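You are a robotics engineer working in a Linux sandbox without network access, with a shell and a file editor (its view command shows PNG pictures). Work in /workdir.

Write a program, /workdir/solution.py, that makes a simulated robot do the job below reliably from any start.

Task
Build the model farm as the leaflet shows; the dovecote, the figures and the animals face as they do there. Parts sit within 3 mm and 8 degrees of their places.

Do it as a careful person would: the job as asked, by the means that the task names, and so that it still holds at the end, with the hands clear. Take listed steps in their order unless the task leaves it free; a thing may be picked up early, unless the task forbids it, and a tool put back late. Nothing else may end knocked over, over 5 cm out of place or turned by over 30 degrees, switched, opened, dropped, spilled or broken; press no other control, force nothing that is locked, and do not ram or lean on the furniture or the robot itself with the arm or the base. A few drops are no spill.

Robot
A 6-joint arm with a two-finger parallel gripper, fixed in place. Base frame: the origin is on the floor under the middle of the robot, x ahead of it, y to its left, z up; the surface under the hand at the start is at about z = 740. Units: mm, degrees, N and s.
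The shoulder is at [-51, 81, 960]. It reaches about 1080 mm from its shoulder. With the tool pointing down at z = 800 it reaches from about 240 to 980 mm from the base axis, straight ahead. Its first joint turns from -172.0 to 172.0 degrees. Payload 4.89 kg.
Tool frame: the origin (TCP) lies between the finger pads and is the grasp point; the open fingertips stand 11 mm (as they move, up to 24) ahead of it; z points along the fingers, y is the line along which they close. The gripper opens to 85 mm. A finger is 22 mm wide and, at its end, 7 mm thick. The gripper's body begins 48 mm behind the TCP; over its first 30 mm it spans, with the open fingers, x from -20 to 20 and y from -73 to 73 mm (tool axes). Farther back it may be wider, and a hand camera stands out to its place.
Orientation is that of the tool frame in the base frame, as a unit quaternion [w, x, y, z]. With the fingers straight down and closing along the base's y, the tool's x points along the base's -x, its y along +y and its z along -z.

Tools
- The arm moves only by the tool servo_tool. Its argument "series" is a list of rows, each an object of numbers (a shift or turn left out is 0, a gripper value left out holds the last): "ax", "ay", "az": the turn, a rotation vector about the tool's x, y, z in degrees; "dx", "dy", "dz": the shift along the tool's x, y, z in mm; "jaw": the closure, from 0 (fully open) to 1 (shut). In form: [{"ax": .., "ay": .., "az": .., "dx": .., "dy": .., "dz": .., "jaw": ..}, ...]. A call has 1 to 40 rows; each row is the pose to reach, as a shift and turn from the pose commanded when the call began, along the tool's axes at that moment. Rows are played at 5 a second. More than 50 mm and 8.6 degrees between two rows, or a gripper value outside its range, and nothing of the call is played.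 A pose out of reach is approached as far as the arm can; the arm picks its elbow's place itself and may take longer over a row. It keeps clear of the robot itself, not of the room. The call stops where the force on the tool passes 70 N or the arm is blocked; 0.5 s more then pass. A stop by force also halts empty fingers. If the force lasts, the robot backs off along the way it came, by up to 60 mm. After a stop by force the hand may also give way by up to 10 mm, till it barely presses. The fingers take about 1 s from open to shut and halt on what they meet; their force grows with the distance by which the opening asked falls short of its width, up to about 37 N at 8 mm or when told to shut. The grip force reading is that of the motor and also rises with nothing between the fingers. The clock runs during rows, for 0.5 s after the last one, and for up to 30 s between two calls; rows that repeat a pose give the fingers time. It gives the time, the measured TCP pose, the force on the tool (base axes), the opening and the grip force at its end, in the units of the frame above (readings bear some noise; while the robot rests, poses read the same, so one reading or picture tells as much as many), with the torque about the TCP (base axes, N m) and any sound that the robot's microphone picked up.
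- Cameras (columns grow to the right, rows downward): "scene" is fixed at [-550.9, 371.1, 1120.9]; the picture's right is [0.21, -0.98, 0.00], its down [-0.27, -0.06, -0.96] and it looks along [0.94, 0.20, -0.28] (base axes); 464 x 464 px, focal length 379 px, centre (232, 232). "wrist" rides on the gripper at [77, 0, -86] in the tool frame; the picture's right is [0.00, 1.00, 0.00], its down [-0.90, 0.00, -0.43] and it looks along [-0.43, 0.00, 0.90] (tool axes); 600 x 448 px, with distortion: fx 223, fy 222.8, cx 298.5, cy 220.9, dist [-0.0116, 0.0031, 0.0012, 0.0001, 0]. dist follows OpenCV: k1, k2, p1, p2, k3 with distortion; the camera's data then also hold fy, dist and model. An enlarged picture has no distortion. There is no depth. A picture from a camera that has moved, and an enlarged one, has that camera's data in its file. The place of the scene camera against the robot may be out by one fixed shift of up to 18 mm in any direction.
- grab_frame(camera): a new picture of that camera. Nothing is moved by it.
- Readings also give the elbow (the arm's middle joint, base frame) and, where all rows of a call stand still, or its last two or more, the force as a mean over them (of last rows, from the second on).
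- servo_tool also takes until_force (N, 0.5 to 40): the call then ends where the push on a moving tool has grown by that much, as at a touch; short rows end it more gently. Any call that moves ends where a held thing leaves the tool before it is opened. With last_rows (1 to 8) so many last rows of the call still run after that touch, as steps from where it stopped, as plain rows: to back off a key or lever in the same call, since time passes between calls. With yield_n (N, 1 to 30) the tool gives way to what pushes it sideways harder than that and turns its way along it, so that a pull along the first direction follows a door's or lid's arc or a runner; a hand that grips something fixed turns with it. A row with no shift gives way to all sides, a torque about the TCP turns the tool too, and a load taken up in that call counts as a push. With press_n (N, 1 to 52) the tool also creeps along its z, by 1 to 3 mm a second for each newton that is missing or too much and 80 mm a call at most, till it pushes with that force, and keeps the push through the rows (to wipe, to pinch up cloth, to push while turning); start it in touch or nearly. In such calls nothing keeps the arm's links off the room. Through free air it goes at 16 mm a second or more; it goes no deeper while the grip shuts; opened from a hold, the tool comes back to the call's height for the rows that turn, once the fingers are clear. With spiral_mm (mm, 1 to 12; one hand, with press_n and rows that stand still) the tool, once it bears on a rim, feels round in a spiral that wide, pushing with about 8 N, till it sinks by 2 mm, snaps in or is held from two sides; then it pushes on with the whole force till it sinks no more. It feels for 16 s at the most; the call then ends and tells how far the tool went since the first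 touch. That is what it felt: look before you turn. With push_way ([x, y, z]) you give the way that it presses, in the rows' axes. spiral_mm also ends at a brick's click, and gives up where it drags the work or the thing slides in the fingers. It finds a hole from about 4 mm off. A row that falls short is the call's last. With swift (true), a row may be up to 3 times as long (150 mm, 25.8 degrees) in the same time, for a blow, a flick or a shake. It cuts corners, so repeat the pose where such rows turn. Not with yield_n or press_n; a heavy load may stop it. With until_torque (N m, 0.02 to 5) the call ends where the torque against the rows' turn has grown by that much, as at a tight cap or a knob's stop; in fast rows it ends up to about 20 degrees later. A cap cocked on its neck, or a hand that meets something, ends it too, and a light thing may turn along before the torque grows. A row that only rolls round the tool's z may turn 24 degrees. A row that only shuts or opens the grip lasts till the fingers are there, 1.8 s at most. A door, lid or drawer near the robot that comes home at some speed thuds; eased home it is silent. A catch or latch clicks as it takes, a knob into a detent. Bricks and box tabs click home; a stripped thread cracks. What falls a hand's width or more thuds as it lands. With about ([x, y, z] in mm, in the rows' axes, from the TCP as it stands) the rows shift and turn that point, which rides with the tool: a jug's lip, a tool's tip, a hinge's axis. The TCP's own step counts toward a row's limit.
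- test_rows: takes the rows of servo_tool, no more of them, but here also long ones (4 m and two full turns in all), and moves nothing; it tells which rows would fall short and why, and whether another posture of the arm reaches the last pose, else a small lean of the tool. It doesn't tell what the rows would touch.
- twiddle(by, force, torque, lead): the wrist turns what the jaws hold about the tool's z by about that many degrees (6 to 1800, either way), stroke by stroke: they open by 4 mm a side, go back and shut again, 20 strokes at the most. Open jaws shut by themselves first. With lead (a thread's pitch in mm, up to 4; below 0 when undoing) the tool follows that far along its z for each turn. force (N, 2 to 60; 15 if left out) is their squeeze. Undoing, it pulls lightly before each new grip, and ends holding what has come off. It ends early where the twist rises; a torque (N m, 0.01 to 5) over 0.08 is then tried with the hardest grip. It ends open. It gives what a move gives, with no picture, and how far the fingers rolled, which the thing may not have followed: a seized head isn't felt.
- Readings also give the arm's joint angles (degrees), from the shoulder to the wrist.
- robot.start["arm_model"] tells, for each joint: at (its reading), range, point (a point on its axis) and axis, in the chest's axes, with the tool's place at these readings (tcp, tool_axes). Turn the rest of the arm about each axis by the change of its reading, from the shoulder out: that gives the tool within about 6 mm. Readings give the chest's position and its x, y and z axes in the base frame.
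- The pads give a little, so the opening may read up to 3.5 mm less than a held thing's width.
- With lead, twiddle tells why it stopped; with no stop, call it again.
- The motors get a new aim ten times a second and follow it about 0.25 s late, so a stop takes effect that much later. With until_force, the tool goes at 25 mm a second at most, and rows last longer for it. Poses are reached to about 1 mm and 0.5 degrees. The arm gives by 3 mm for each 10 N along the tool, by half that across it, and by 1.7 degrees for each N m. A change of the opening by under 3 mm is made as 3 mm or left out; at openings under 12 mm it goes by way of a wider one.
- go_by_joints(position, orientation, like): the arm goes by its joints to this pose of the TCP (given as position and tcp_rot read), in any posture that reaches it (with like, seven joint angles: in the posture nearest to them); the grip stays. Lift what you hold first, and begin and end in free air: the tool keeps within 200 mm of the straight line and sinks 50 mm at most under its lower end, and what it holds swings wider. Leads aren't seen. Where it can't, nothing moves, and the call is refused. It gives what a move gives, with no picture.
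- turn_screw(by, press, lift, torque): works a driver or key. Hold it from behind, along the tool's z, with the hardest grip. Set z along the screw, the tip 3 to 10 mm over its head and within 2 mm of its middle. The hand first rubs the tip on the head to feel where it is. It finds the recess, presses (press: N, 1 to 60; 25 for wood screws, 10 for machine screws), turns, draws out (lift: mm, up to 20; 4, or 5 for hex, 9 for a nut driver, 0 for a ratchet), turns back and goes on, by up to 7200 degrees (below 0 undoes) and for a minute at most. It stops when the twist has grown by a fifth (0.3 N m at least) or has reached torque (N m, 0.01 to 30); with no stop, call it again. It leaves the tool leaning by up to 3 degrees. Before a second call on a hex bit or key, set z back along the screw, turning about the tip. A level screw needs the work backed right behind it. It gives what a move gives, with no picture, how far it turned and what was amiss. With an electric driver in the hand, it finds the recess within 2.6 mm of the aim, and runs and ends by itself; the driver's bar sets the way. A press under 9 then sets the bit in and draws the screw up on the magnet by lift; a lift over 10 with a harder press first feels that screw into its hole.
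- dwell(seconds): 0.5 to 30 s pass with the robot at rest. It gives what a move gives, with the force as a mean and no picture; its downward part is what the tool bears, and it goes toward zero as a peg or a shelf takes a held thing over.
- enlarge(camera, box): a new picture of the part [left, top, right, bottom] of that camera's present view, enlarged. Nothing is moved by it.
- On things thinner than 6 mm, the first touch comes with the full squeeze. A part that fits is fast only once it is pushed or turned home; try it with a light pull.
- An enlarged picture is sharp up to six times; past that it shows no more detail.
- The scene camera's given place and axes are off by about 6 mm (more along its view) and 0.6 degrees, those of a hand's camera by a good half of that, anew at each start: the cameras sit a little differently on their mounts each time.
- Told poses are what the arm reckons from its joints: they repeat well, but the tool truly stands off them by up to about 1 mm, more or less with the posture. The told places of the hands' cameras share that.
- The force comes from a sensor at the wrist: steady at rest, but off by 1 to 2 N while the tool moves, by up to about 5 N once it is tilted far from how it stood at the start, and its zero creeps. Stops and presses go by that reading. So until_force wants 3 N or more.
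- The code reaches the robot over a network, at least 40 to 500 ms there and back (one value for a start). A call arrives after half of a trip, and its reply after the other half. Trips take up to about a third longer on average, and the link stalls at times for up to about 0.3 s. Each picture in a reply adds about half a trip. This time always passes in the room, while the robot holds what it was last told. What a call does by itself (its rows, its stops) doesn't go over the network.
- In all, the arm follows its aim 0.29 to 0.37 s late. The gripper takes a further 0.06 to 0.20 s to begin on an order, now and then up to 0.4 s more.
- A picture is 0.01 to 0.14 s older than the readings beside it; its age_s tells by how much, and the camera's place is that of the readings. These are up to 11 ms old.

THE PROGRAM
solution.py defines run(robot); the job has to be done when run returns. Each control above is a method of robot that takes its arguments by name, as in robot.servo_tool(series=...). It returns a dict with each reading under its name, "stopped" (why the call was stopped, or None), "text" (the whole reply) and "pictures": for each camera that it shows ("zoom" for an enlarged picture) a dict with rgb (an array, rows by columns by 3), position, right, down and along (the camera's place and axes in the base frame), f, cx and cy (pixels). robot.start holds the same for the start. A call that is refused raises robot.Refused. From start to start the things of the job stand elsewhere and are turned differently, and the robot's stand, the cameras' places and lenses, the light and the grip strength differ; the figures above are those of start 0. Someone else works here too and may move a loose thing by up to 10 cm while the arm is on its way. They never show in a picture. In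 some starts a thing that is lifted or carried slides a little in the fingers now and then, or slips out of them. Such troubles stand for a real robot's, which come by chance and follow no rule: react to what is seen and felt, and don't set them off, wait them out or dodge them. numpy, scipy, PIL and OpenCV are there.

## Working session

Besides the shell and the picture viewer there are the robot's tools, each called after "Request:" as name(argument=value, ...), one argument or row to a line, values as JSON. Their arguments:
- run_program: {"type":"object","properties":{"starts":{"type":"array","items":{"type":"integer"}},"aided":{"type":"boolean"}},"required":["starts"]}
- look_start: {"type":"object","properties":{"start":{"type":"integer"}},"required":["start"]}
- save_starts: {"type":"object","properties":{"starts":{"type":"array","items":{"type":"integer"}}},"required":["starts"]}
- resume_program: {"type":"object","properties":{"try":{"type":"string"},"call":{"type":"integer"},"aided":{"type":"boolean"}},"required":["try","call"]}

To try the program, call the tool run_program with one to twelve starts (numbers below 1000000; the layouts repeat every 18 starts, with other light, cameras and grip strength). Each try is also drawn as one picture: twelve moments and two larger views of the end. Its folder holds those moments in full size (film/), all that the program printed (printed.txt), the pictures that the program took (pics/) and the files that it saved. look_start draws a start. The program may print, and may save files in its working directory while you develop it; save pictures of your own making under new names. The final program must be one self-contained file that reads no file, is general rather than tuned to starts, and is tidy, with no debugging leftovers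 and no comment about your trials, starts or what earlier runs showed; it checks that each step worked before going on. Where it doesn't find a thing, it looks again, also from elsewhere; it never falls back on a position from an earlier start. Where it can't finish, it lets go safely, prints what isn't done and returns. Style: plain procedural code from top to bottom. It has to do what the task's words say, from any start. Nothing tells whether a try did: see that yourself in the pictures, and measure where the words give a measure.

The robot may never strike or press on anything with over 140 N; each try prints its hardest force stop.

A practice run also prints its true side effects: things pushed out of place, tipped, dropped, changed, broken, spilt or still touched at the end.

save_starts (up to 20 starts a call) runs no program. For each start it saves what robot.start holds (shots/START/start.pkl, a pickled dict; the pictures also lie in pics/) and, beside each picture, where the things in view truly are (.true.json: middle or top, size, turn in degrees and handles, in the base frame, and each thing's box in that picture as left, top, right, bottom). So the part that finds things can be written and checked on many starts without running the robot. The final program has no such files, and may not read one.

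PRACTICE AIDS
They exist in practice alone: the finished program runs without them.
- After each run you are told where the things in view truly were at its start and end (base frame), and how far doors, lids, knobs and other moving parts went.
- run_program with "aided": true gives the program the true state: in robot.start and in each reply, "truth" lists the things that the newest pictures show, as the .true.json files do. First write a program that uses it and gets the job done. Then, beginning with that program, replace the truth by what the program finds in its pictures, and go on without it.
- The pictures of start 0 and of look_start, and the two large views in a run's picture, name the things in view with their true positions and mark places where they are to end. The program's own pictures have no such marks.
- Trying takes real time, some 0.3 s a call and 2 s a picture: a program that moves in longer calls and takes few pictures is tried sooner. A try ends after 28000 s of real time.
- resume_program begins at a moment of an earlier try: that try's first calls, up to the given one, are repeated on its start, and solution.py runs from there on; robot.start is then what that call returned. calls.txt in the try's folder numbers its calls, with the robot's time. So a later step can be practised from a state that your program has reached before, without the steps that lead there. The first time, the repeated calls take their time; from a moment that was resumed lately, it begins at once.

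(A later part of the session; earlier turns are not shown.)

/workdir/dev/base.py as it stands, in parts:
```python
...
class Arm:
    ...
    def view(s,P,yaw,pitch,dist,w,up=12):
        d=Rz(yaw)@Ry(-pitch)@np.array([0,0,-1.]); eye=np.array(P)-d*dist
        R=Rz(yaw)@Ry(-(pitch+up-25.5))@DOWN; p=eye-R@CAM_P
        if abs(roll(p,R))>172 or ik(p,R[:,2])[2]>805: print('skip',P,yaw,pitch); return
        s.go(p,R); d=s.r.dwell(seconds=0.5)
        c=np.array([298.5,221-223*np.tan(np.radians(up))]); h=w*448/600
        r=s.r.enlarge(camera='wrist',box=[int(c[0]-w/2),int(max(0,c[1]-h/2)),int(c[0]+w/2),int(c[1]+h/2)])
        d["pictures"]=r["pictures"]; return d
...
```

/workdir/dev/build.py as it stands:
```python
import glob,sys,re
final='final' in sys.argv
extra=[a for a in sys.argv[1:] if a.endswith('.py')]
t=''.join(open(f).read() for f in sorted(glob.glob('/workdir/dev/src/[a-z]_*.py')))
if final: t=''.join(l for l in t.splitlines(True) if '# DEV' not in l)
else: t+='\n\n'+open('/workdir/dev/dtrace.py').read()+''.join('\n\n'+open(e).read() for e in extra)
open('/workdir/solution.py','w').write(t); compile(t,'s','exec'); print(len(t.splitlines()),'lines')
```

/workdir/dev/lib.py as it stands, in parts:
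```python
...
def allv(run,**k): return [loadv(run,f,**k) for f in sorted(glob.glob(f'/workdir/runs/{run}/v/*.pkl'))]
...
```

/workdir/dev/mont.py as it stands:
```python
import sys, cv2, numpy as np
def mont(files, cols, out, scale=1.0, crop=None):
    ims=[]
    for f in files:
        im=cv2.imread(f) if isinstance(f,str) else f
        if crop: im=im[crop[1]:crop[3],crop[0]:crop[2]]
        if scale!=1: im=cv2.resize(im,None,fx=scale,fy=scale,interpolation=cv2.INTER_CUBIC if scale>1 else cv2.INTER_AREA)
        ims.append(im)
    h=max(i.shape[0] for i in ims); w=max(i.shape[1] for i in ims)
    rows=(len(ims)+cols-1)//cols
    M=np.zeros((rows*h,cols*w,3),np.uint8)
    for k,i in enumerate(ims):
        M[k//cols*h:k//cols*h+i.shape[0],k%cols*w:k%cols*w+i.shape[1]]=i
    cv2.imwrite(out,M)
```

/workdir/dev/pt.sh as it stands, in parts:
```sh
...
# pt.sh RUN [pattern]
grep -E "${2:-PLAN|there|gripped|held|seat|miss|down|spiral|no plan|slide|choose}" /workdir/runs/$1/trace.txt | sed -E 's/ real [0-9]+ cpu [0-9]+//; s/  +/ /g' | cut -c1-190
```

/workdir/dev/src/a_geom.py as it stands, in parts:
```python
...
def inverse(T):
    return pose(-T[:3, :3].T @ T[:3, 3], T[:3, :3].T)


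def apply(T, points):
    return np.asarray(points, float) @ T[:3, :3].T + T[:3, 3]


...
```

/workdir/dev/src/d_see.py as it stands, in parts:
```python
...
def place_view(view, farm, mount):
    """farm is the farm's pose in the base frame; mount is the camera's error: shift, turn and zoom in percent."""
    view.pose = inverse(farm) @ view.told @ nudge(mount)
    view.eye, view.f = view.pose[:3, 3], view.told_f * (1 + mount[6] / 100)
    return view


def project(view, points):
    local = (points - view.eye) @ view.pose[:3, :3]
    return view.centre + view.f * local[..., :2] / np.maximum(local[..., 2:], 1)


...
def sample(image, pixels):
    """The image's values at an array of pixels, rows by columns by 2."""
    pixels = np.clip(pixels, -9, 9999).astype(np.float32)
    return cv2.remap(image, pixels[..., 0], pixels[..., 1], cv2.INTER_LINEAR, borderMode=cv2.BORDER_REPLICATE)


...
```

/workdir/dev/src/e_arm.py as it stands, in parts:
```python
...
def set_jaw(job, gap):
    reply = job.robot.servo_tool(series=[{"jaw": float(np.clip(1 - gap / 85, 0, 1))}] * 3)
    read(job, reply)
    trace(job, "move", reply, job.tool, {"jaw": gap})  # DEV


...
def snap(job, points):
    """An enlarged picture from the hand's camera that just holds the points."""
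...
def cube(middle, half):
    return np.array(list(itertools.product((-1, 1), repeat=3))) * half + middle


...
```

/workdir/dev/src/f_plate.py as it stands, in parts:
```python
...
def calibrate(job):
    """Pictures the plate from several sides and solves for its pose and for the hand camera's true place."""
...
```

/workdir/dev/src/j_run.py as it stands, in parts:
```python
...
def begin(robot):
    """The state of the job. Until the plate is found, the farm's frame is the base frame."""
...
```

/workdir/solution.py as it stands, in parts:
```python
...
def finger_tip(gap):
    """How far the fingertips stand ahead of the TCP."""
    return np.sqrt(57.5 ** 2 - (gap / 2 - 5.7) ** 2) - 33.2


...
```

View /workdir/dev/m1.png

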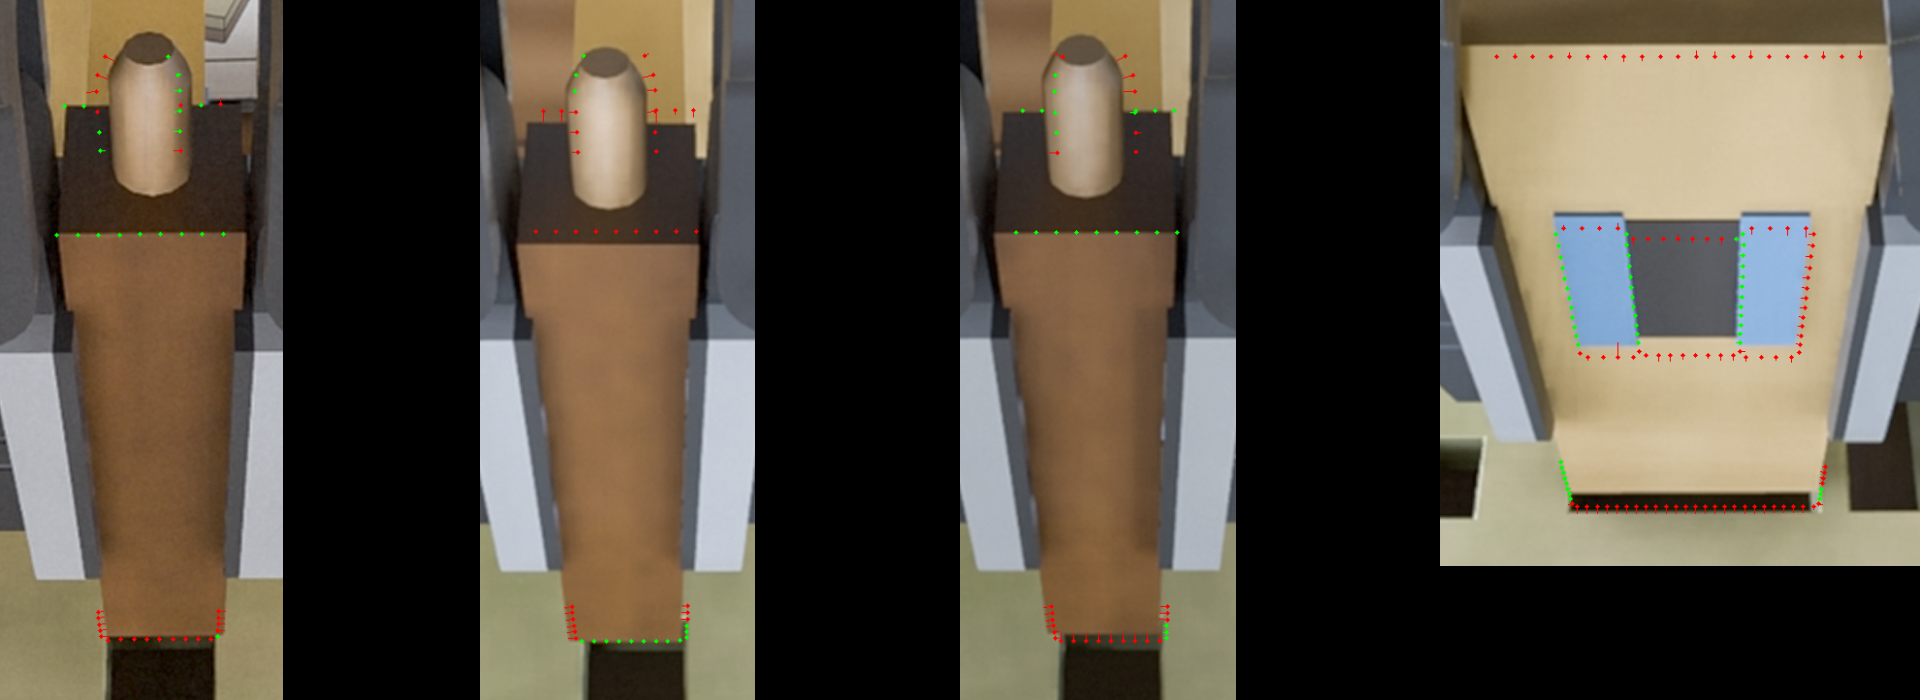

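```bash
cd /workdir/dev; grep -E "\] (plate|seat)" ../runs/018_start1/trace.txt | sed -E 's/ real [0-9]+ cpu [0-9]+//; s/  +/ /g' | head -48 | cut -c1-70 | paste - - ; awk '/^\[703s/,/^\[771s/' ../runs/018_start1/trace.txt | sed -E 's/ real [0-9]+ cpu [0-9]+//; s/  +/ /g' | cut -c1-260 | tail -32
```

```text
[9s] plate 0.81 [0.6203161478042603, 0.3740253448486328]	[108s] plate [0.97 0.87 0.96 0.99 1. 0.97] [-0.08 -0.02 0.01] 0.01
[154s] seat [0.96] [ 0.21 -0.21 -0. ] -0.0	[165s] plate [0.96] [-0.13 -0.41 -0. ] -0.02
[194s] seat [1.] [-0.13 0.02 -0.01] 0.0	[204s] plate [0.96] [ 0.01 -0.24 0. ] -0.07
[232s] seat [0.99] [ 0.36 0.17 -0. ] 0.01	[243s] plate [0.97] [0.17 0.08 0. ] 0.02
[273s] seat [1.] [ 0.2 -0.25 -0.01] -0.0	[288s] plate [0.98] [-0.16 0.17 -0.01] -0.13
[314s] seat [1.] [-0.13 0.22 0. ] -0.01	[330s] plate [0.96] [-0.04 -0.28 -0. ] -0.12
[357s] seat [1.] [ 0.04 0.38 -0.01] -0.0	[368s] plate [1.] [0.15 0.12 0. ] -0.11
[391s] seat [nan] [0. 0. 0.] 0.0	[402s] plate [0.99] [0.17 0.07 0. ] -0.1
[426s] seat [0.96] [-0.18 -0.15 0. ] -0.01	[437s] plate [0.98] [-0.09 0.14 0. ] -0.11
[466s] seat [1.] [0.12 0.13 0. ] -0.0	[476s] plate [0.93] [0.44 0.09 0. ] -0.11
[499s] seat [1.] [ 0.39 0.09 -0.01] -0.0	[510s] plate [1.] [0.2 0.25 0. ] -0.16
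[572s] seat [1.] [0.52 0.13 0.01] -0.02	[583s] plate [0.95] [0.42 0.65 0. ] -0.06
[612s] seat [0.79] [0.35 0.04 0.01] 0.0	[622s] plate [0.95] [ 0.22 0.41 -0. ] -0.15
[652s] seat [1.] [-0.08 -0.24 0.01] 0.03	[663s] plate [0.95] [-0.34 -0.2 0. ] -0.0
[692s] seat [0.97] [-0.34 -0.24 -0.01] -0.08	[703s] plate [1.] [-0.05 -0.39 0. ] -0.12
[735s] seat [nan] [0. 0. 0.] 0.0	[759s] seat [nan] [0. 0. 0.] 0.0
[771s] plate [0.96] [-0.15 0.16 0. ] -0.01	[802s] seat [0.99] [-0.16 -0.05 0.02] -0.01
[813s] plate [0.99] [-0.38 -0.05 0. ] -0.07	[838s] seat [0.95] [ 0.03 -0.12 -0. ] -0.01
[858s] plate [0.93] [-0.07 -0.09 -0. ] -0.1	[884s] seat [0.98] [0.14 0.2 0. ] -0.0
[895s] plate [0.81] [ 0.32 0.53 -0. ] -0.14	[920s] seat [0.87] [ 0.22 -0.04 -0. ] -0.0
[931s] plate [1.] [-0.12 0.48 0. ] -0.14	[955s] seat [0.9] [ 0.24 0.05 -0. ] 0.0
[966s] plate [0.41] [ 1.2 -0.37 0. ] -0.02	[981s] plate [0.98 0.67 0.67 0.62] [-0.29 -0.05 -0. ] 0.21
[1038s] seat [nan] [0. 0. 0.] 0.0	[1063s] seat [nan] [0. 0. 0.] 0.0
[1089s] seat [nan] [0. 0. 0.] 0.0	[1132s] plate [1.] [0. 0.4 0. ] -0.08
 mv t=714.3 at [375.55 10.39 132.89] err [0.48 0.08 0.45] [ 0.11 -0.04 0. ] F [-0.13 -0.13 -0.47] gap 41.2 0.0 
 snap 274
[714s] there cypress [0.87] [0.43 0.06 0. ] [-0.01 -0. 0.05]
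 mv t=718.6 at [375.41 10.25 75.59] err [-0.08 -0.13 0.29] [ 0.11 -0.05 0.05] F [-0.78 -0.07 -0.3 ] gap 41.2 0.1 {'until_force': 5} 
 mv t=721.0 at [375.27 10.39 71.29] err [-0.23 0.01 -0.01] [ 0.11 -0.05 0.05] F [-0.21 -0.34 -0.18] gap 41.2 0.1 {'until_force': 5} 
 mv t=723.1 at [375.34 10.32 71.49] err [0. 0. 0.] [0. 0. 0.] F [-0.23 -0.33 -0.03] gap 24.8 42.2 {'jaw': 0} 
[723s] gripped cypress True 25 24.8
 mv t=725.3 at [375.34 10.18 91.19] err [-0. -0.14 -0.3 ] [-0.04 -0.11 0. ] F [-0.57 -0.28 -0.8 ] gap 24.4 42.1 
 mv t=731.7 at [ 27.26 61.78 110.69] err [ 0.41 -0.24 -0.42] [-0.32 0.07 0.06] F [-0.42 -0.25 -0.37] gap 24.4 41.6 
 snap 280
[732s] held cypress 0 1.0 1.0 [-0. -0.03 -0. ] [-0. 0. -0.01]
 mv t=734.7 at [27.19 61.57 93.79] err [ 0.34 -0.42 -0.32] [-0.32 0.07 0.05] F [-0.42 -0.93 -0.22] gap 24.4 41.6 {'until_force': 4} 
 snap 282
[735s] held cypress 0 1.0 1.0 [-0.01 0.04 -0. ] [0. 0. 0.01]
[735s] seat [nan] [0. 0. 0.] 0.0
[735s] miss [ 0.42 -0.85 12.68] [-0.32 -0.07 -0.06]
 mv t=737.9 at [26.62 62.28 91.69] err [-0.24 0.25 16.08] [0.04 0.05 0.06] F [-0.35 -0.49 0.2 ] gap 24.4 41.5 {'until_force': 4} stopped in row 9: the force on the tool changed by as much as was asked; the commanded pose now lies on the row's line, as far alon
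[738s] down cypress 10.58
 mv t=755.5 at [25.49 63.13 91.09] err [-1.13 0.85 -0.6 ] [-0.24 -0.27 1.02] F [-0.16 -0.43 6.31] gap 24.4 41.7 {'press_n': 7, 'spiral_mm': 2.5, 'push_way': [-0.0018, 0.0008, 1.0]} ['the tool went since the first touch: [0.0, 1.6, -0.6]']
[756s] spiral cypress 9.98
 mv t=757.8 at [25.35 63.13 96.29] err [-0.99 0.64 -4.27] [ 0.36 0.19 -0.26] F [-0.57 -0.57 -0.7 ] gap 24.4 41.7 
 mv t=759.4 at [27.04 62.28 94.19] err [0.19 0.25 0.08] [-0.04 -0.16 0.06] F [-0.5 -0.5 -0.73] gap 24.4 42.2 {'until_force': 4} 
 snap 287
[759s] held cypress 11 0.51 0.96 [ 0.06 -0.01 13.05] [ 0. -7.03 0. ]
[759s] seat [nan] [0. 0. 0.] 0.0
[759s] miss [-8.68 0.21 0.58] [-0.04 7.19 -0.07]
 mv t=767.0 at [25.84 62.35 90.89] err [0.65 0.33 2.34] [-0.2 0.2 -0.22] F [-0.21 -0.21 0.7 ] gap 24.4 42.2 {'until_force': 4} stopped in row 28: the force on the tool changed by as much as was asked; the commanded pose now lies on the row's line, as far along
[767s] down cypress -3.15
 mv t=768.8 at [25.84 62.35 90.89] err [0. 0. 0.] [0. 0. 0.] F [-0.46 -0.35 0.24] gap 30.8 0.1 {'jaw': np.int64(31)} 
 mv t=771.4 at [ 20.19 62.07 141.19] err [-0.03 -0.47 -0.29] [-0.12 -0.32 -0.16] F [-0.04 -0.42 -0.77] gap 30.8 0.0 
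 snap 291
[771s] plate [0.96] [-0.15 0.16 0. ] -0.01
```

```bash
cd /workdir/dev; cat > x_cal.py <<'E'
def run(robot):
    job = begin(robot); calibrate(job)
    for gap in (85, 30):
        set_jaw(job, gap)
        snap(job, apply(job.tool, cube((0, 0, finger_tip(gap) - 19), (13, gap / 2 + 12, 23))))
E
python build.py x_cal.py
```

```text
1738 lines
```

Request:
run_program(
  starts=[0,1,2,3,4,5,6,7,8,9],
)

```text
start 0: the program ran to its end; ended at 30 s after 17 calls; force stops 0; side effects: none; picture: runs/019_start0/film.png
truly, at the start (base frame, mm): long barn wall middle [283.0, 757.0, 789.0], turned -45.0 degrees; short barn wall middle [44.0, 796.0, 746.0], turned -82.0 degrees; short barn wall middle [176.0, 934.0, 746.0], turned 124.0 degrees; barn post middle [198.0, 743.0, 788.0], turned -45.0 degrees; barn post middle [233.0, 707.0, 788.0], turned -45.0 degrees; clay donkey middle [242.0, 482.0, 780.0], turned 3.0 degrees; barn beam middle [208.0, 407.0, 755.0], turned -61.0 degrees; barn roof middle [120.0, 588.0, 779.0], turned -170.0 degrees; dovecote foot middle [622.0, 396.0, 782.0], turned -45.0 degrees; dovecote loft middle [456.0, 258.0, 777.0], turned -45.0 degrees; dovecote roof middle [513.0, 195.0, 775.0], turned -45.0 degrees; brass finial middle [424.0, 314.0, 773.0], turned -77.0 degrees; model cypress middle [742.0, 297.0, 807.0], turned -45.0 degrees; model cypress middle [693.0, 248.0, 807.0], turned -45.0 degrees; model well middle [679.0, 340.0, 768.0], turned -45.0 degrees; well canopy middle [603.0, 156.0, 777.0], turned -62.0 degrees
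truly, at the end (base frame, mm): long barn wall middle [283.0, 757.0, 789.0], turned -45.0 degrees; short barn wall middle [44.0, 796.0, 746.0], turned -82.0 degrees; short barn wall middle [176.0, 934.0, 746.0], turned 124.0 degrees; barn post middle [198.0, 743.0, 788.0], turned -45.0 degrees; barn post middle [233.0, 707.0, 788.0], turned -45.0 degrees; clay donkey middle [242.0, 482.0, 780.0], turned 3.0 degrees; barn beam middle [208.0, 407.0, 755.0], turned -61.0 degrees; barn roof middle [120.0, 588.0, 779.0], turned -170.0 degrees; dovecote foot middle [622.0, 396.0, 782.0], turned -45.0 degrees; dovecote loft middle [456.0, 258.0, 777.0], turned -45.0 degrees; dovecote roof middle [513.0, 195.0, 775.0], turned -45.0 degrees; brass finial middle [424.0, 314.0, 773.0], turned -77.0 degrees; model cypress middle [742.0, 297.0, 807.0], turned -45.0 degrees; model cypress middle [693.0, 248.0, 807.0], turned -45.0 degrees; model well middle [679.0, 340.0, 768.0], turned -45.0 degrees; well canopy middle [603.0, 156.0, 777.0], turned -62.0 degrees

start 1: the program ran to its end; ended at 35 s after 17 calls; force stops 0; side effects: none; picture: runs/019_start1/film.png
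truly, at the start (base frame, mm): long barn wall middle [459.0, 721.0, 789.0], turned -45.0 degrees; short barn wall middle [378.0, 803.0, 789.0], turned -45.0 degrees; short barn wall middle [274.0, 738.0, 789.0], turned -27.0 degrees; barn post middle [375.0, 707.0, 788.0], turned -45.0 degrees; barn post middle [410.0, 672.0, 788.0], turned -45.0 degrees; clay donkey middle [451.0, 631.0, 780.0], turned -45.0 degrees; barn beam middle [420.0, 352.0, 758.0], turned -48.0 degrees; barn roof middle [330.0, 572.0, 779.0], turned 68.0 degrees; dovecote foot middle [799.0, 361.0, 782.0], turned -45.0 degrees; dovecote loft middle [677.0, 230.0, 777.0], turned 132.0 degrees; dovecote roof middle [656.0, 126.0, 775.0], turned -2.0 degrees; brass finial middle [503.0, 340.0, 773.0], turned -53.0 degrees; model cypress middle [919.0, 262.0, 807.0], turned -45.0 degrees; model cypress middle [870.0, 212.0, 807.0], turned -45.0 degrees; model well middle [856.0, 304.0, 768.0], turned -45.0 degrees; well canopy middle [726.0, 34.0, 763.0], turned -25.0 degrees
truly, at the end (base frame, mm): long barn wall middle [459.0, 721.0, 789.0], turned -45.0 degrees; short barn wall middle [378.0, 803.0, 789.0], turned -45.0 degrees; short barn wall middle [274.0, 738.0, 789.0], turned -27.0 degrees; barn post middle [375.0, 707.0, 788.0], turned -45.0 degrees; barn post middle [410.0, 672.0, 788.0], turned -45.0 degrees; clay donkey middle [451.0, 631.0, 780.0], turned -45.0 degrees; barn beam middle [420.0, 352.0, 758.0], turned -48.0 degrees; barn roof middle [330.0, 572.0, 779.0], turned 68.0 degrees; dovecote foot middle [799.0, 361.0, 782.0], turned -45.0 degrees; dovecote loft middle [677.0, 230.0, 777.0], turned 132.0 degrees; dovecote roof middle [656.0, 126.0, 775.0], turned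 -2.0 degrees; brass finial middle [503.0, 340.0, 773.0], turned -53.0 degrees; model cypress middle [919.0, 262.0, 807.0], turned -45.0 degrees; model cypress middle [870.0, 212.0, 807.0], turned -45.0 degrees; model well middle [856.0, 304.0, 768.0], turned -45.0 degrees; well canopy middle [726.0, 34.0, 763.0], turned -25.0 degrees

start 2: the program ran to its end; ended at 30 s after 17 calls; force stops 0; side effects: none; picture: runs/019_start2/film.png
truly, at the start (base frame, mm): long barn wall middle [424.0, 615.0, 789.0], turned -45.0 degrees; short barn wall middle [327.0, 546.0, 789.0], turned 63.0 degrees; short barn wall middle [290.0, 644.0, 789.0], turned -45.0 degrees; barn post middle [339.0, 601.0, 788.0], turned -45.0 degrees; barn post middle [375.0, 566.0, 788.0], turned -45.0 degrees; clay donkey middle [415.0, 525.0, 780.0], turned -45.0 degrees; barn beam middle [381.0, 239.0, 756.0], turned -30.0 degrees; barn roof middle [262.0, 495.0, 779.0], turned -45.0 degrees; dovecote foot middle [764.0, 255.0, 782.0], turned -45.0 degrees; dovecote loft middle [597.0, 117.0, 777.0], turned -45.0 degrees; dovecote roof middle [654.0, 53.0, 775.0], turned -45.0 degrees; brass finial middle [510.0, 212.0, 773.0], turned 131.0 degrees; model cypress middle [884.0, 156.0, 807.0], turned -45.0 degrees; model cypress middle [834.0, 106.0, 807.0], turned -45.0 degrees; model well middle [820.0, 198.0, 768.0], turned -45.0 degrees; well canopy middle [748.0, 32.0, 764.0], turned 33.0 degrees
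truly, at the end (base frame, mm): long barn wall middle [424.0, 615.0, 789.0], turned -45.0 degrees; short barn wall middle [327.0, 546.0, 789.0], turned 63.0 degrees; short barn wall middle [290.0, 644.0, 789.0], turned -45.0 degrees; barn post middle [339.0, 601.0, 788.0], turned -45.0 degrees; barn post middle [375.0, 566.0, 788.0], turned -45.0 degrees; clay donkey middle [415.0, 525.0, 780.0], turned -45.0 degrees; barn beam middle [381.0, 239.0, 756.0], turned -30.0 degrees; barn roof middle [262.0, 495.0, 779.0], turned -45.0 degrees; dovecote foot middle [764.0, 255.0, 782.0], turned -45.0 degrees; dovecote loft middle [597.0, 117.0, 777.0], turned -45.0 degrees; dovecote roof middle [654.0, 53.0, 775.0], turned -45.0 degrees; brass finial middle [510.0, 212.0, 773.0], turned 131.0 degrees; model cypress middle [884.0, 156.0, 807.0], turned -45.0 degrees; model cypress middle [834.0, 106.0, 807.0], turned -45.0 degrees; model well middle [820.0, 198.0, 768.0], turned -45.0 degrees; well canopy middle [748.0, 32.0, 764.0], turned 33.0 degrees

start 3: the program ran to its end; ended at 30 s after 17 calls; force stops 0; side effects: none; picture: runs/019_start3/film.png
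truly, at the start (base frame, mm): long barn wall middle [318.0, 721.0, 789.0], turned -45.0 degrees; short barn wall middle [237.0, 803.0, 789.0], turned -45.0 degrees; short barn wall middle [141.0, 742.0, 789.0], turned 25.0 degrees; barn post middle [233.0, 707.0, 788.0], turned -45.0 degrees; barn post middle [269.0, 672.0, 788.0], turned -45.0 degrees; clay donkey middle [245.0, 534.0, 780.0], turned 55.0 degrees; barn beam middle [241.0, 360.0, 749.0], turned 133.0 degrees; barn roof middle [82.0, 635.0, 779.0], turned -17.0 degrees; dovecote foot middle [658.0, 361.0, 782.0], turned -45.0 degrees; dovecote loft middle [491.0, 223.0, 777.0], turned -45.0 degrees; dovecote roof middle [548.0, 159.0, 775.0], turned -45.0 degrees; brass finial middle [286.0, 445.0, 773.0], turned 47.0 degrees; model cypress middle [778.0, 262.0, 807.0], turned -45.0 degrees; model cypress middle [728.0, 212.0, 807.0], turned -45.0 degrees; model well middle [714.0, 304.0, 768.0], turned -45.0 degrees; well canopy middle [639.0, 66.0, 768.0], turned -141.0 degrees
truly, at the end (base frame, mm): long barn wall middle [318.0, 721.0, 789.0], turned -45.0 degrees; short barn wall middle [237.0, 803.0, 789.0], turned -45.0 degrees; short barn wall middle [141.0, 742.0, 789.0], turned 25.0 degrees; barn post middle [233.0, 707.0, 788.0], turned -45.0 degrees; barn post middle [269.0, 672.0, 788.0], turned -45.0 degrees; clay donkey middle [245.0, 534.0, 780.0], turned 55.0 degrees; barn beam middle [241.0, 360.0, 749.0], turned 133.0 degrees; barn roof middle [82.0, 635.0, 779.0], turned -17.0 degrees; dovecote foot middle [658.0, 361.0, 782.0], turned -45.0 degrees; dovecote loft middle [491.0, 223.0, 777.0], turned -45.0 degrees; dovecote roof middle [548.0, 159.0, 775.0], turned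 -45.0 degrees; brass finial middle [286.0, 445.0, 773.0], turned 47.0 degrees; model cypress middle [778.0, 262.0, 807.0], turned -45.0 degrees; model cypress middle [728.0, 212.0, 807.0], turned -45.0 degrees; model well middle [714.0, 304.0, 768.0], turned -45.0 degrees; well canopy middle [639.0, 66.0, 768.0], turned -141.0 degrees

start 4: the program ran to its end; ended at 33 s after 17 calls; force stops 0; side effects: none; picture: runs/019_start4/film.png
truly, at the start (base frame, mm): long barn wall middle [354.0, 686.0, 789.0], turned -45.0 degrees; short barn wall middle [223.0, 841.0, 746.0], turned 135.0 degrees; short barn wall middle [113.0, 723.0, 746.0], turned 81.0 degrees; barn post middle [269.0, 672.0, 788.0], turned -45.0 degrees; barn post middle [304.0, 636.0, 788.0], turned -45.0 degrees; clay donkey middle [345.0, 596.0, 780.0], turned -45.0 degrees; barn beam middle [293.0, 349.0, 758.0], turned 113.0 degrees; barn roof middle [220.0, 563.0, 779.0], turned -78.0 degrees; dovecote foot middle [693.0, 325.0, 782.0], turned -45.0 degrees; dovecote loft middle [527.0, 187.0, 777.0], turned -45.0 degrees; dovecote roof middle [583.0, 124.0, 775.0], turned -45.0 degrees; brass finial middle [414.0, 349.0, 773.0], turned 14.0 degrees; model cypress middle [813.0, 226.0, 807.0], turned -45.0 degrees; model cypress middle [764.0, 177.0, 807.0], turned -45.0 degrees; model well middle [750.0, 269.0, 768.0], turned -45.0 degrees; well canopy middle [657.0, 17.0, 759.0], turned -83.0 degrees
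truly, at the end (base frame, mm): long barn wall middle [354.0, 686.0, 789.0], turned -45.0 degrees; short barn wall middle [223.0, 841.0, 746.0], turned 135.0 degrees; short barn wall middle [113.0, 723.0, 746.0], turned 81.0 degrees; barn post middle [269.0, 672.0, 788.0], turned -45.0 degrees; barn post middle [304.0, 636.0, 788.0], turned -45.0 degrees; clay donkey middle [345.0, 596.0, 780.0], turned -45.0 degrees; barn beam middle [293.0, 349.0, 758.0], turned 113.0 degrees; barn roof middle [220.0, 563.0, 779.0], turned -78.0 degrees; dovecote foot middle [693.0, 325.0, 782.0], turned -45.0 degrees; dovecote loft middle [527.0, 187.0, 777.0], turned -45.0 degrees; dovecote roof middle [583.0, 124.0, 775.0], turned -45.0 degrees; brass finial middle [414.0, 349.0, 773.0], turned 14.0 degrees; model cypress middle [813.0, 226.0, 807.0], turned -45.0 degrees; model cypress middle [764.0, 177.0, 807.0], turned -45.0 degrees; model well middle [750.0, 269.0, 768.0], turned -45.0 degrees; well canopy middle [657.0, 17.0, 759.0], turned -83.0 degrees

start 5: the program ran to its end; ended at 34 s after 17 calls; force stops 0; side effects: none; picture: runs/019_start5/film.png
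truly, at the start (base frame, mm): long barn wall middle [354.0, 686.0, 789.0], turned -45.0 degrees; short barn wall middle [272.0, 767.0, 789.0], turned -45.0 degrees; short barn wall middle [193.0, 727.0, 789.0], turned -46.0 degrees; barn post middle [269.0, 672.0, 788.0], turned -45.0 degrees; barn post middle [304.0, 636.0, 788.0], turned -45.0 degrees; clay donkey middle [288.0, 529.0, 780.0], turned -3.0 degrees; barn beam middle [359.0, 349.0, 758.0], turned -22.0 degrees; barn roof middle [153.0, 609.0, 779.0], turned 123.0 degrees; dovecote foot middle [693.0, 325.0, 782.0], turned -45.0 degrees; dovecote loft middle [527.0, 187.0, 777.0], turned -45.0 degrees; dovecote roof middle [583.0, 124.0, 775.0], turned -45.0 degrees; brass finial middle [424.0, 265.0, 773.0], turned -24.0 degrees; model cypress middle [813.0, 226.0, 807.0], turned -45.0 degrees; model cypress middle [764.0, 177.0, 807.0], turned -45.0 degrees; model well middle [750.0, 269.0, 768.0], turned -45.0 degrees; well canopy middle [626.0, 14.0, 758.0], turned 162.0 degrees
truly, at the end (base frame, mm): long barn wall middle [354.0, 686.0, 789.0], turned -45.0 degrees; short barn wall middle [272.0, 767.0, 789.0], turned -45.0 degrees; short barn wall middle [193.0, 727.0, 789.0], turned -46.0 degrees; barn post middle [269.0, 672.0, 788.0], turned -45.0 degrees; barn post middle [304.0, 636.0, 788.0], turned -45.0 degrees; clay donkey middle [288.0, 529.0, 780.0], turned -3.0 degrees; barn beam middle [359.0, 349.0, 758.0], turned -22.0 degrees; barn roof middle [153.0, 609.0, 779.0], turned 123.0 degrees; dovecote foot middle [693.0, 325.0, 782.0], turned -45.0 degrees; dovecote loft middle [527.0, 187.0, 777.0], turned -45.0 degrees; dovecote roof middle [583.0, 124.0, 775.0], turned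 -45.0 degrees; brass finial middle [424.0, 265.0, 773.0], turned -24.0 degrees; model cypress middle [813.0, 226.0, 807.0], turned -45.0 degrees; model cypress middle [764.0, 177.0, 807.0], turned -45.0 degrees; model well middle [750.0, 269.0, 768.0], turned -45.0 degrees; well canopy middle [626.0, 14.0, 758.0], turned 162.0 degrees

start 6: the program ran to its end; ended at 29 s after 17 calls; force stops 0; side effects: none; picture: runs/019_start6/film.png
truly, at the start (base frame, mm): long barn wall middle [389.0, 721.0, 789.0], turned -45.0 degrees; short barn wall middle [283.0, 824.0, 789.0], turned -51.0 degrees; short barn wall middle [255.0, 750.0, 789.0], turned -45.0 degrees; barn post middle [304.0, 707.0, 788.0], turned -45.0 degrees; barn post middle [339.0, 672.0, 788.0], turned -45.0 degrees; clay donkey middle [272.0, 497.0, 780.0], turned -125.0 degrees; barn beam middle [424.0, 310.0, 758.0], turned 112.0 degrees; barn roof middle [201.0, 621.0, 779.0], turned 73.0 degrees; dovecote foot middle [728.0, 361.0, 782.0], turned -45.0 degrees; dovecote loft middle [562.0, 223.0, 777.0], turned -45.0 degrees; dovecote roof middle [619.0, 159.0, 775.0], turned -45.0 degrees; brass finial middle [457.0, 366.0, 773.0], turned -147.0 degrees; model cypress middle [849.0, 262.0, 807.0], turned -45.0 degrees; model cypress middle [799.0, 212.0, 807.0], turned -45.0 degrees; model well middle [785.0, 304.0, 768.0], turned -45.0 degrees; well canopy middle [622.0, 56.0, 754.0], turned -151.0 degrees
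truly, at the end (base frame, mm): long barn wall middle [389.0, 721.0, 789.0], turned -45.0 degrees; short barn wall middle [283.0, 824.0, 789.0], turned -51.0 degrees; short barn wall middle [255.0, 750.0, 789.0], turned -45.0 degrees; barn post middle [304.0, 707.0, 788.0], turned -45.0 degrees; barn post middle [339.0, 672.0, 788.0], turned -45.0 degrees; clay donkey middle [272.0, 497.0, 780.0], turned -125.0 degrees; barn beam middle [424.0, 310.0, 758.0], turned 112.0 degrees; barn roof middle [201.0, 621.0, 779.0], turned 73.0 degrees; dovecote foot middle [728.0, 361.0, 782.0], turned -45.0 degrees; dovecote loft middle [562.0, 223.0, 777.0], turned -45.0 degrees; dovecote roof middle [619.0, 159.0, 775.0], turned -45.0 degrees; brass finial middle [457.0, 366.0, 773.0], turned -147.0 degrees; model cypress middle [849.0, 262.0, 807.0], turned -45.0 degrees; model cypress middle [799.0, 212.0, 807.0], turned -45.0 degrees; model well middle [785.0, 304.0, 768.0], turned -45.0 degrees; well canopy middle [622.0, 56.0, 754.0], turned -151.0 degrees

start 7: the program ran to its end; ended at 32 s after 17 calls; force stops 0; side effects: none; picture: runs/019_start7/film.png
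truly, at the start (base frame, mm): long barn wall middle [353.0, 686.0, 789.0], turned -45.0 degrees; short barn wall middle [213.0, 818.0, 746.0], turned 58.0 degrees; short barn wall middle [219.0, 714.0, 789.0], turned -45.0 degrees; barn post middle [269.0, 672.0, 788.0], turned -45.0 degrees; barn post middle [304.0, 636.0, 788.0], turned -45.0 degrees; clay donkey middle [345.0, 596.0, 780.0], turned -45.0 degrees; barn beam middle [287.0, 396.0, 758.0], turned -53.0 degrees; barn roof middle [205.0, 549.0, 779.0], turned 28.0 degrees; dovecote foot middle [693.0, 325.0, 782.0], turned -45.0 degrees; dovecote loft middle [527.0, 187.0, 777.0], turned -45.0 degrees; dovecote roof middle [548.0, 94.0, 775.0], turned -100.0 degrees; brass finial middle [486.0, 226.0, 773.0], turned -76.0 degrees; model cypress middle [813.0, 226.0, 807.0], turned -45.0 degrees; model cypress middle [764.0, 177.0, 807.0], turned -45.0 degrees; model well middle [749.0, 269.0, 768.0], turned -45.0 degrees; well canopy middle [621.0, 43.0, 759.0], turned -91.0 degrees
truly, at the end (base frame, mm): long barn wall middle [353.0, 686.0, 789.0], turned -45.0 degrees; short barn wall middle [213.0, 818.0, 746.0], turned 58.0 degrees; short barn wall middle [219.0, 714.0, 789.0], turned -45.0 degrees; barn post middle [269.0, 672.0, 788.0], turned -45.0 degrees; barn post middle [304.0, 636.0, 788.0], turned -45.0 degrees; clay donkey middle [345.0, 596.0, 780.0], turned -45.0 degrees; barn beam middle [287.0, 396.0, 758.0], turned -53.0 degrees; barn roof middle [205.0, 549.0, 779.0], turned 28.0 degrees; dovecote foot middle [693.0, 325.0, 782.0], turned -45.0 degrees; dovecote loft middle [527.0, 187.0, 777.0], turned -45.0 degrees; dovecote roof middle [548.0, 94.0, 775.0], turned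 -100.0 degrees; model cypress middle [813.0, 226.0, 807.0], turned -45.0 degrees; model cypress middle [764.0, 177.0, 807.0], turned -45.0 degrees; model well middle [749.0, 269.0, 768.0], turned -45.0 degrees; well canopy middle [621.0, 43.0, 759.0], turned -91.0 degrees; clay shepherd middle [626.0, 272.0, 786.0], turned -45.0 degrees

start 8: the program ran to its end; ended at 34 s after 17 calls; force stops 0; side effects: none; picture: runs/019_start8/film.png
truly, at the start (base frame, mm): long barn wall middle [459.0, 721.0, 789.0], turned -45.0 degrees; short barn wall middle [261.0, 733.0, 789.0], turned -175.0 degrees; short barn wall middle [278.0, 834.0, 746.0], turned 106.0 degrees; barn post middle [375.0, 707.0, 788.0], turned -45.0 degrees; barn post middle [410.0, 672.0, 788.0], turned -45.0 degrees; clay donkey middle [451.0, 631.0, 780.0], turned -45.0 degrees; barn beam middle [456.0, 378.0, 758.0], turned -32.0 degrees; barn roof middle [327.0, 580.0, 779.0], turned -40.0 degrees; dovecote foot middle [799.0, 361.0, 782.0], turned -45.0 degrees; dovecote loft middle [633.0, 223.0, 777.0], turned -45.0 degrees; dovecote roof middle [689.0, 159.0, 775.0], turned -45.0 degrees; brass finial middle [590.0, 190.0, 773.0], turned 42.0 degrees; model cypress middle [919.0, 262.0, 807.0], turned -45.0 degrees; model cypress middle [870.0, 212.0, 807.0], turned -45.0 degrees; model well middle [856.0, 304.0, 768.0], turned -45.0 degrees; well canopy middle [551.0, 221.0, 759.0], turned -98.0 degrees
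truly, at the end (base frame, mm): long barn wall middle [459.0, 721.0, 789.0], turned -45.0 degrees; short barn wall middle [261.0, 733.0, 789.0], turned -175.0 degrees; short barn wall middle [278.0, 834.0, 746.0], turned 106.0 degrees; barn post middle [375.0, 707.0, 788.0], turned -45.0 degrees; barn post middle [410.0, 672.0, 788.0], turned -45.0 degrees; clay donkey middle [451.0, 631.0, 780.0], turned -45.0 degrees; barn beam middle [456.0, 378.0, 758.0], turned -32.0 degrees; barn roof middle [327.0, 580.0, 779.0], turned -40.0 degrees; dovecote foot middle [799.0, 361.0, 782.0], turned -45.0 degrees; dovecote loft middle [633.0, 223.0, 777.0], turned -45.0 degrees; dovecote roof middle [689.0, 159.0, 775.0], turned -45.0 degrees; brass finial middle [590.0, 190.0, 773.0], turned 42.0 degrees; model cypress middle [919.0, 262.0, 807.0], turned -45.0 degrees; model cypress middle [870.0, 212.0, 807.0], turned -45.0 degrees; model well middle [856.0, 304.0, 768.0], turned -45.0 degrees; well canopy middle [551.0, 221.0, 759.0], turned -98.0 degrees

start 9: the program ran to its end; ended at 33 s after 17 calls; force stops 0; side effects: none; picture: runs/019_start9/film.png
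truly, at the start (base frame, mm): long barn wall middle [354.0, 686.0, 789.0], turned -45.0 degrees; short barn wall middle [118.0, 725.0, 759.0], turned -131.0 degrees; short barn wall middle [192.0, 799.0, 746.0], turned 145.0 degrees; barn post middle [269.0, 672.0, 788.0], turned -45.0 degrees; barn post middle [304.0, 636.0, 788.0], turned -45.0 degrees; clay donkey middle [345.0, 596.0, 780.0], turned -45.0 degrees; barn beam middle [320.0, 286.0, 746.0], turned 133.0 degrees; barn roof middle [232.0, 557.0, 779.0], turned -78.0 degrees; dovecote foot middle [693.0, 325.0, 782.0], turned -45.0 degrees; dovecote loft middle [527.0, 187.0, 777.0], turned -45.0 degrees; dovecote roof middle [564.0, 104.0, 775.0], turned 18.0 degrees; brass finial middle [618.0, 320.0, 773.0], turned -25.0 degrees; model cypress middle [813.0, 226.0, 807.0], turned -45.0 degrees; model cypress middle [764.0, 177.0, 807.0], turned -45.0 degrees; model well middle [750.0, 269.0, 768.0], turned -45.0 degrees; well canopy middle [794.0, 98.0, 763.0], turned 78.0 degrees
truly, at the end (base frame, mm): long barn wall middle [354.0, 686.0, 789.0], turned -45.0 degrees; short barn wall middle [118.0, 725.0, 759.0], turned -131.0 degrees; short barn wall middle [192.0, 799.0, 746.0], turned 145.0 degrees; barn post middle [269.0, 672.0, 788.0], turned -45.0 degrees; barn post middle [304.0, 636.0, 788.0], turned -45.0 degrees; clay donkey middle [345.0, 596.0, 780.0], turned -45.0 degrees; barn beam middle [320.0, 286.0, 746.0], turned 133.0 degrees; barn roof middle [232.0, 557.0, 779.0], turned -78.0 degrees; dovecote foot middle [693.0, 325.0, 782.0], turned -45.0 degrees; dovecote loft middle [527.0, 187.0, 777.0], turned -45.0 degrees; dovecote roof middle [564.0, 104.0, 775.0], turned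 18.0 degrees; brass finial middle [618.0, 320.0, 773.0], turned -25.0 degrees; model cypress middle [813.0, 226.0, 807.0], turned -45.0 degrees; model cypress middle [764.0, 177.0, 807.0], turned -45.0 degrees; model well middle [750.0, 269.0, 768.0], turned -45.0 degrees; well canopy middle [794.0, 98.0, 763.0], turned 78.0 degrees
```

```bash
cd /workdir/dev; cat > t10.py <<'E'
from lib import *
ims=[]
for s,k in ((5,-2),(1,-2),(5,-1),(3,-1)):
    v=allv(f'019_start{s}')[k]; im=cv2.resize(v.rgb[...,::-1],None,fx=1.5,fy=1.5,interpolation=cv2.INTER_CUBIC); tool=inverse(v.farm)@v.tool; h=v.gap/2; t=finger_tip(v.gap)
    for sd in (-1,1):
        for x,y,z in itertools.product((11,),(h,h+2,h+7.3),(t,t-37.5)):
            q=(project(v,apply(tool,(x,sd*y,z)))+.5)*1.5-.5; cv2.circle(im,tuple(q.round().astype(int)),2,(0,255,0),-1)
    ims.append(im[::-1,::-1].copy()); print(v.gap,v.f,v.size)
mont(ims,2,'m1.png')
E
python t10.py
```

```text
85.2 414.53800817755956 [600 447]
85.2 426.2888164178727 [600 447]
30.4 917.1927860279129 [600 447]
30.4 832.5630778319849 [600 447]
```

View /workdir/dev/m1.png

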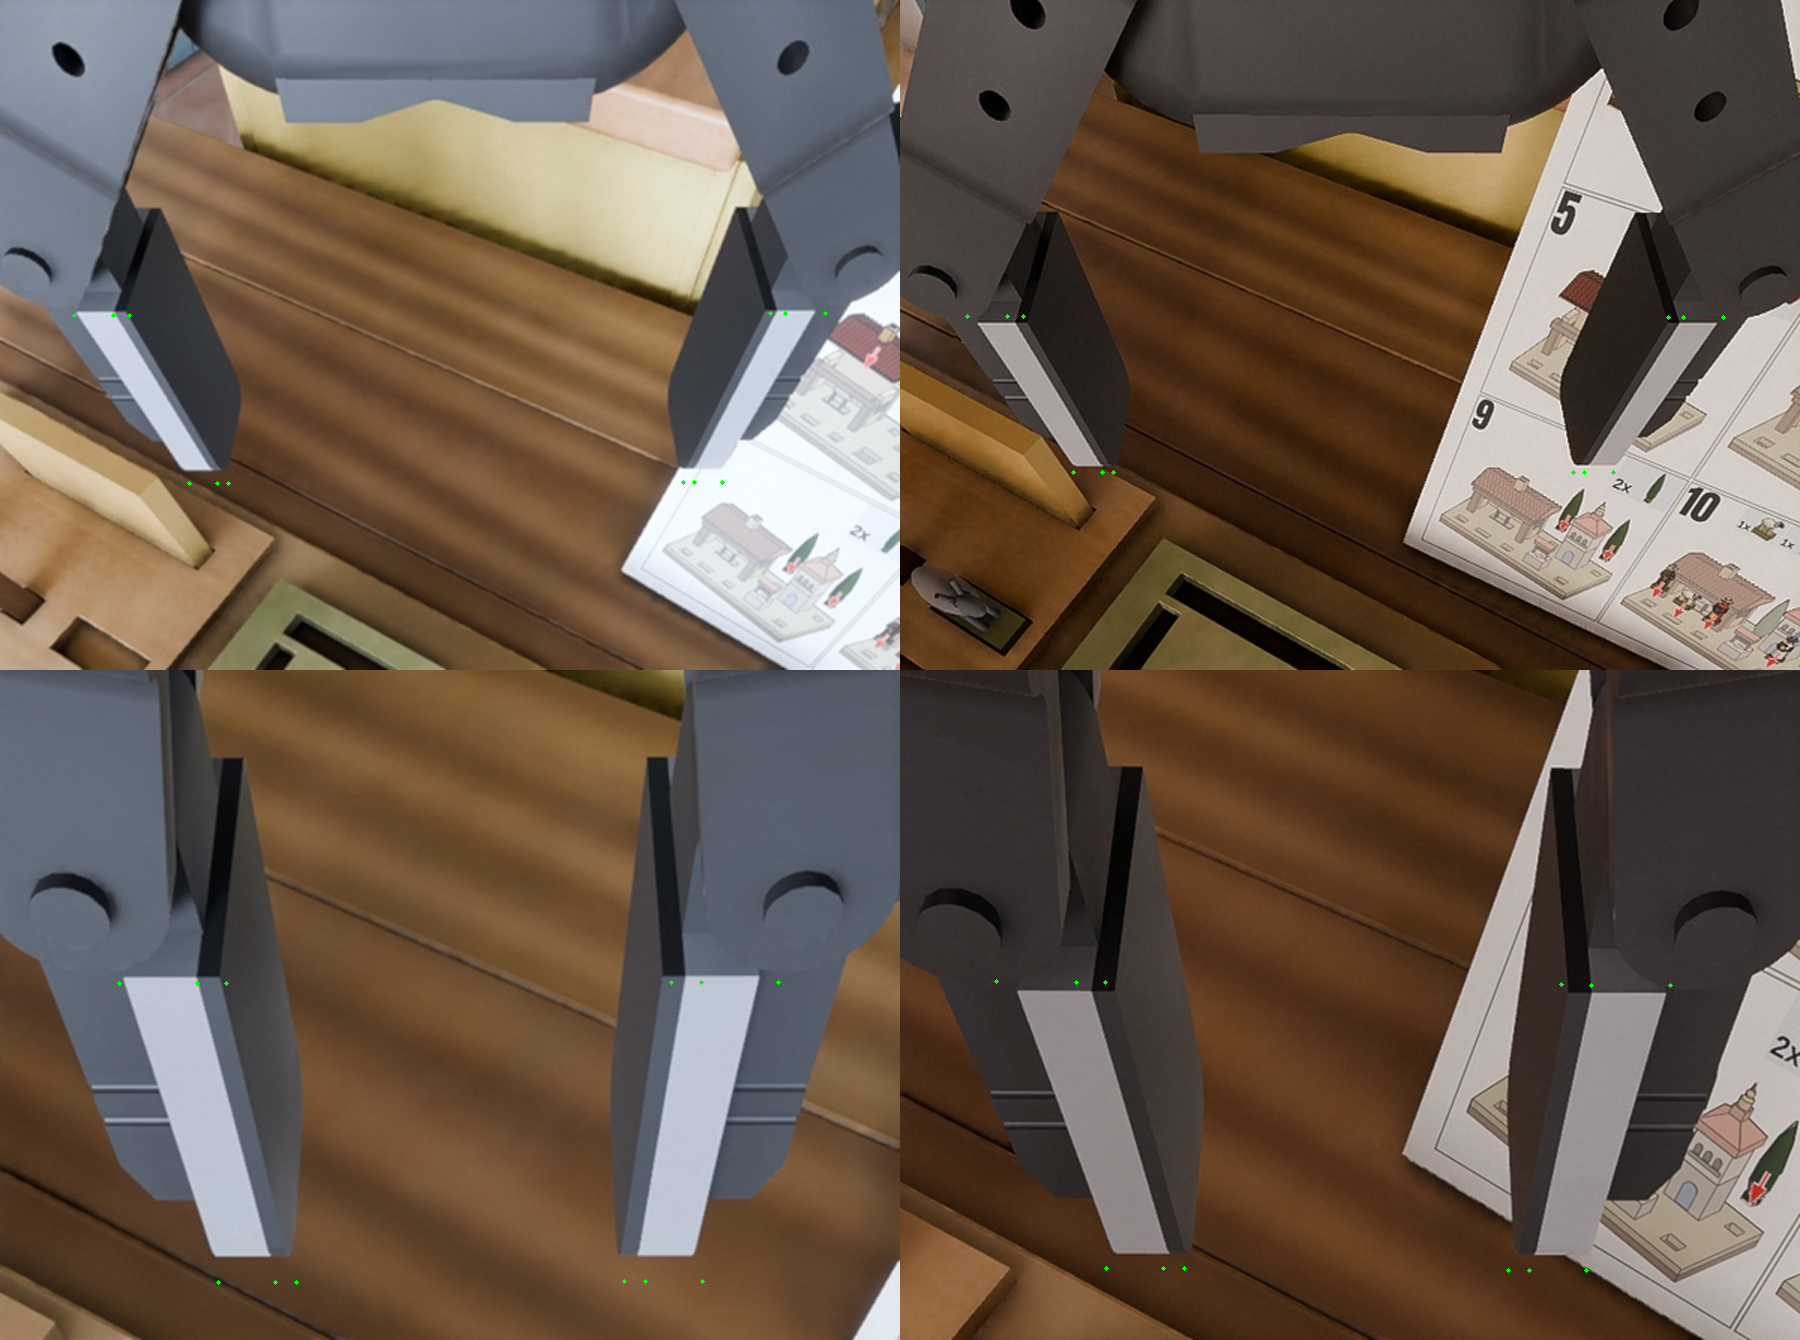

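```bash
cd /workdir/dev; cat > t11.py <<'E'
from lib import *
def bright(view,points,normals,reach):
    steps = np.arange(-reach - 1.5, reach + 1.5, .04)
    pixels = project(view, points[:, None] + normals[:, None] * steps[:, None])
    slope = ndimage.gaussian_filter1d(sample(view.light, pixels)[..., 1], 8, order=1, mode="nearest")
    b=(slope * (np.abs(steps) < reach)).argmax(1); return steps[b],slope[np.arange(len(b)),b]
for k in (-2,-1):
  R=[]
  for s in range(10):
    v=allv(f'019_start{s}')[k]; place_view(v,v.tool,v.mount); h=v.gap/2 if k==-1 else 42.5; t=finger_tip(2*h); row=[]
    for sd in (-1,1):
        zs=np.linspace(t-35,t-8,20); o=lambda P,n,r:np.median(bright(v,np.array(P),np.tile(n,(len(P),1)),r)[0])
        a=1.7+o([(11,sd*(h+1.7),z) for z in zs],sd*Y,2.5); b=6.7-o([(11,sd*(h+6.7),z) for z in zs[:10]],-sd*Y,2.5)
        ys=np.linspace(a+1,b-1,8); c=37.5-o([(11,sd*(h+y),t-37.5) for y in ys],Z,3); d=3+o([(11,sd*(h+y),t-3) for y in ys],-Z,4)
        row+=[a,b,c,d]
    R.append(row); print(s,v.gap,np.round(row,2),v.mount)
  print(np.mean(R,0),np.std(R,0))
E
python t11.py
```

```text
0 85.1 [ 0.94  5.98 37.76  3.38  1.86  6.9  37.6   3.7 ] [ 0.28 -2.19  1.53 -0.07 -0.17 -0.04  0.  ]
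1 85.2 [ 2.06  7.16 36.68  1.6   1.62  6.7  36.48  2.22] [ 1.08  2.15 -2.45  0.04 -0.21  0.07  0.02]
2 85.2 [ 2.58  7.66 37.24  2.72  0.74  5.8  37.28  3.38] [-0.82  2.48 -5.65  0.02 -0.29 -0.15  0.  ]
3 85.1 [ 2.06  7.1  37.04  0.9   1.14  6.22 36.84  2.72] [-2.69  2.24  9.98 -0.2   0.06 -0.31 -0.11]
4 85.2 [ 1.06  6.14 37.4   4.4   2.1   7.1  37.6   3.46] [ 1.04 -0.63 -3.5   0.1  -0.15 -0.28 -0.23]
5 85.2 [ 0.78  5.82 38.08  1.04  1.86  6.9  38.12  4.22] [-3.06 -3.68 -0.45  0.    0.    0.05 -0.21]
6 85.2 [ 1.86  6.98 36.44  3.46  2.34  7.46 36.28  1.74] [-1.57  1.37 -0.75  0.49 -0.27  0.16 -0.07]
7 85.2 [ 2.3   7.42 35.76  5.22  2.14  7.26 35.88  1.18] [-0.73 -2.27  4.69 -0.1  -0.19 -0.07  0.  ]
8 85.3 [ 1.56  6.64 37.6   0.54  2.18  7.26 37.64  3.38] [-2.18 -0.86  2.01 -0.32 -0.3  -0.28  0.07]
9 85.1 [ 0.62  5.62 37.82  0.1   1.62  6.62 37.8   4.06] [ 2.49 -0.4   2.6   0.05 -0.02 -0.07 -0.26]
[ 1.58  6.65 37.18  2.34  1.76  6.82 37.15  3.01] [0.66 0.68 0.68 1.66 0.48 0.48 0.7  0.96]
0 30.4 [ 0.92  5.94 37.64  3.8   1.92  6.94 37.56  3.78] [ 0.28 -2.19  1.53 -0.07 -0.17 -0.04  0.  ]
1 30.4 [ 1.98  7.02 36.44  3.42  1.38  6.42 36.36  2.22] [ 1.08  2.15 -2.45  0.04 -0.21  0.07  0.02]
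2 30.0 [ 2.5   7.56 37.08  3.16  0.62  5.66 37.12  3.18] [-0.82  2.48 -5.65  0.02 -0.29 -0.15  0.  ]
3 30.4 [ 2.18  7.18 36.8   2.82  1.14  6.18 36.68  2.7 ] [-2.69  2.24  9.98 -0.2   0.06 -0.31 -0.11]
4 30.3 [ 1.18  6.22 36.76  2.56  2.38  7.46 36.84  2.68] [ 1.04 -0.63 -3.5   0.1  -0.15 -0.28 -0.23]
5 30.4 [ 0.9   5.9  38.08  4.3   1.94  6.94 38.08  4.3 ] [-3.06 -3.68 -0.45  0.    0.    0.05 -0.21]
6 30.5 [ 1.58  6.62 36.24  1.86  1.9   7.02 36.16  1.78] [-1.57  1.37 -0.75  0.49 -0.27  0.16 -0.07]
7 30.3 [ 1.94  7.06 35.48  1.02  1.74  6.84 35.52  1.02] [-0.73 -2.27  4.69 -0.1  -0.19 -0.07  0.  ]
8 30.0 [ 1.34  6.42 37.52  3.38  1.94  6.98 37.52  3.34] [-2.18 -0.86  2.01 -0.32 -0.3  -0.28  0.07]
9 29.9 [ 1.06  6.02 37.84  3.4   1.98  6.94 37.84  4.26] [ 2.49 -0.4   2.6   0.05 -0.02 -0.07 -0.26]
[ 1.56  6.59 36.99  2.97  1.69  6.74 36.97  2.93] [0.54 0.56 0.77 0.91 0.48 0.49 0.77 1.01]
```

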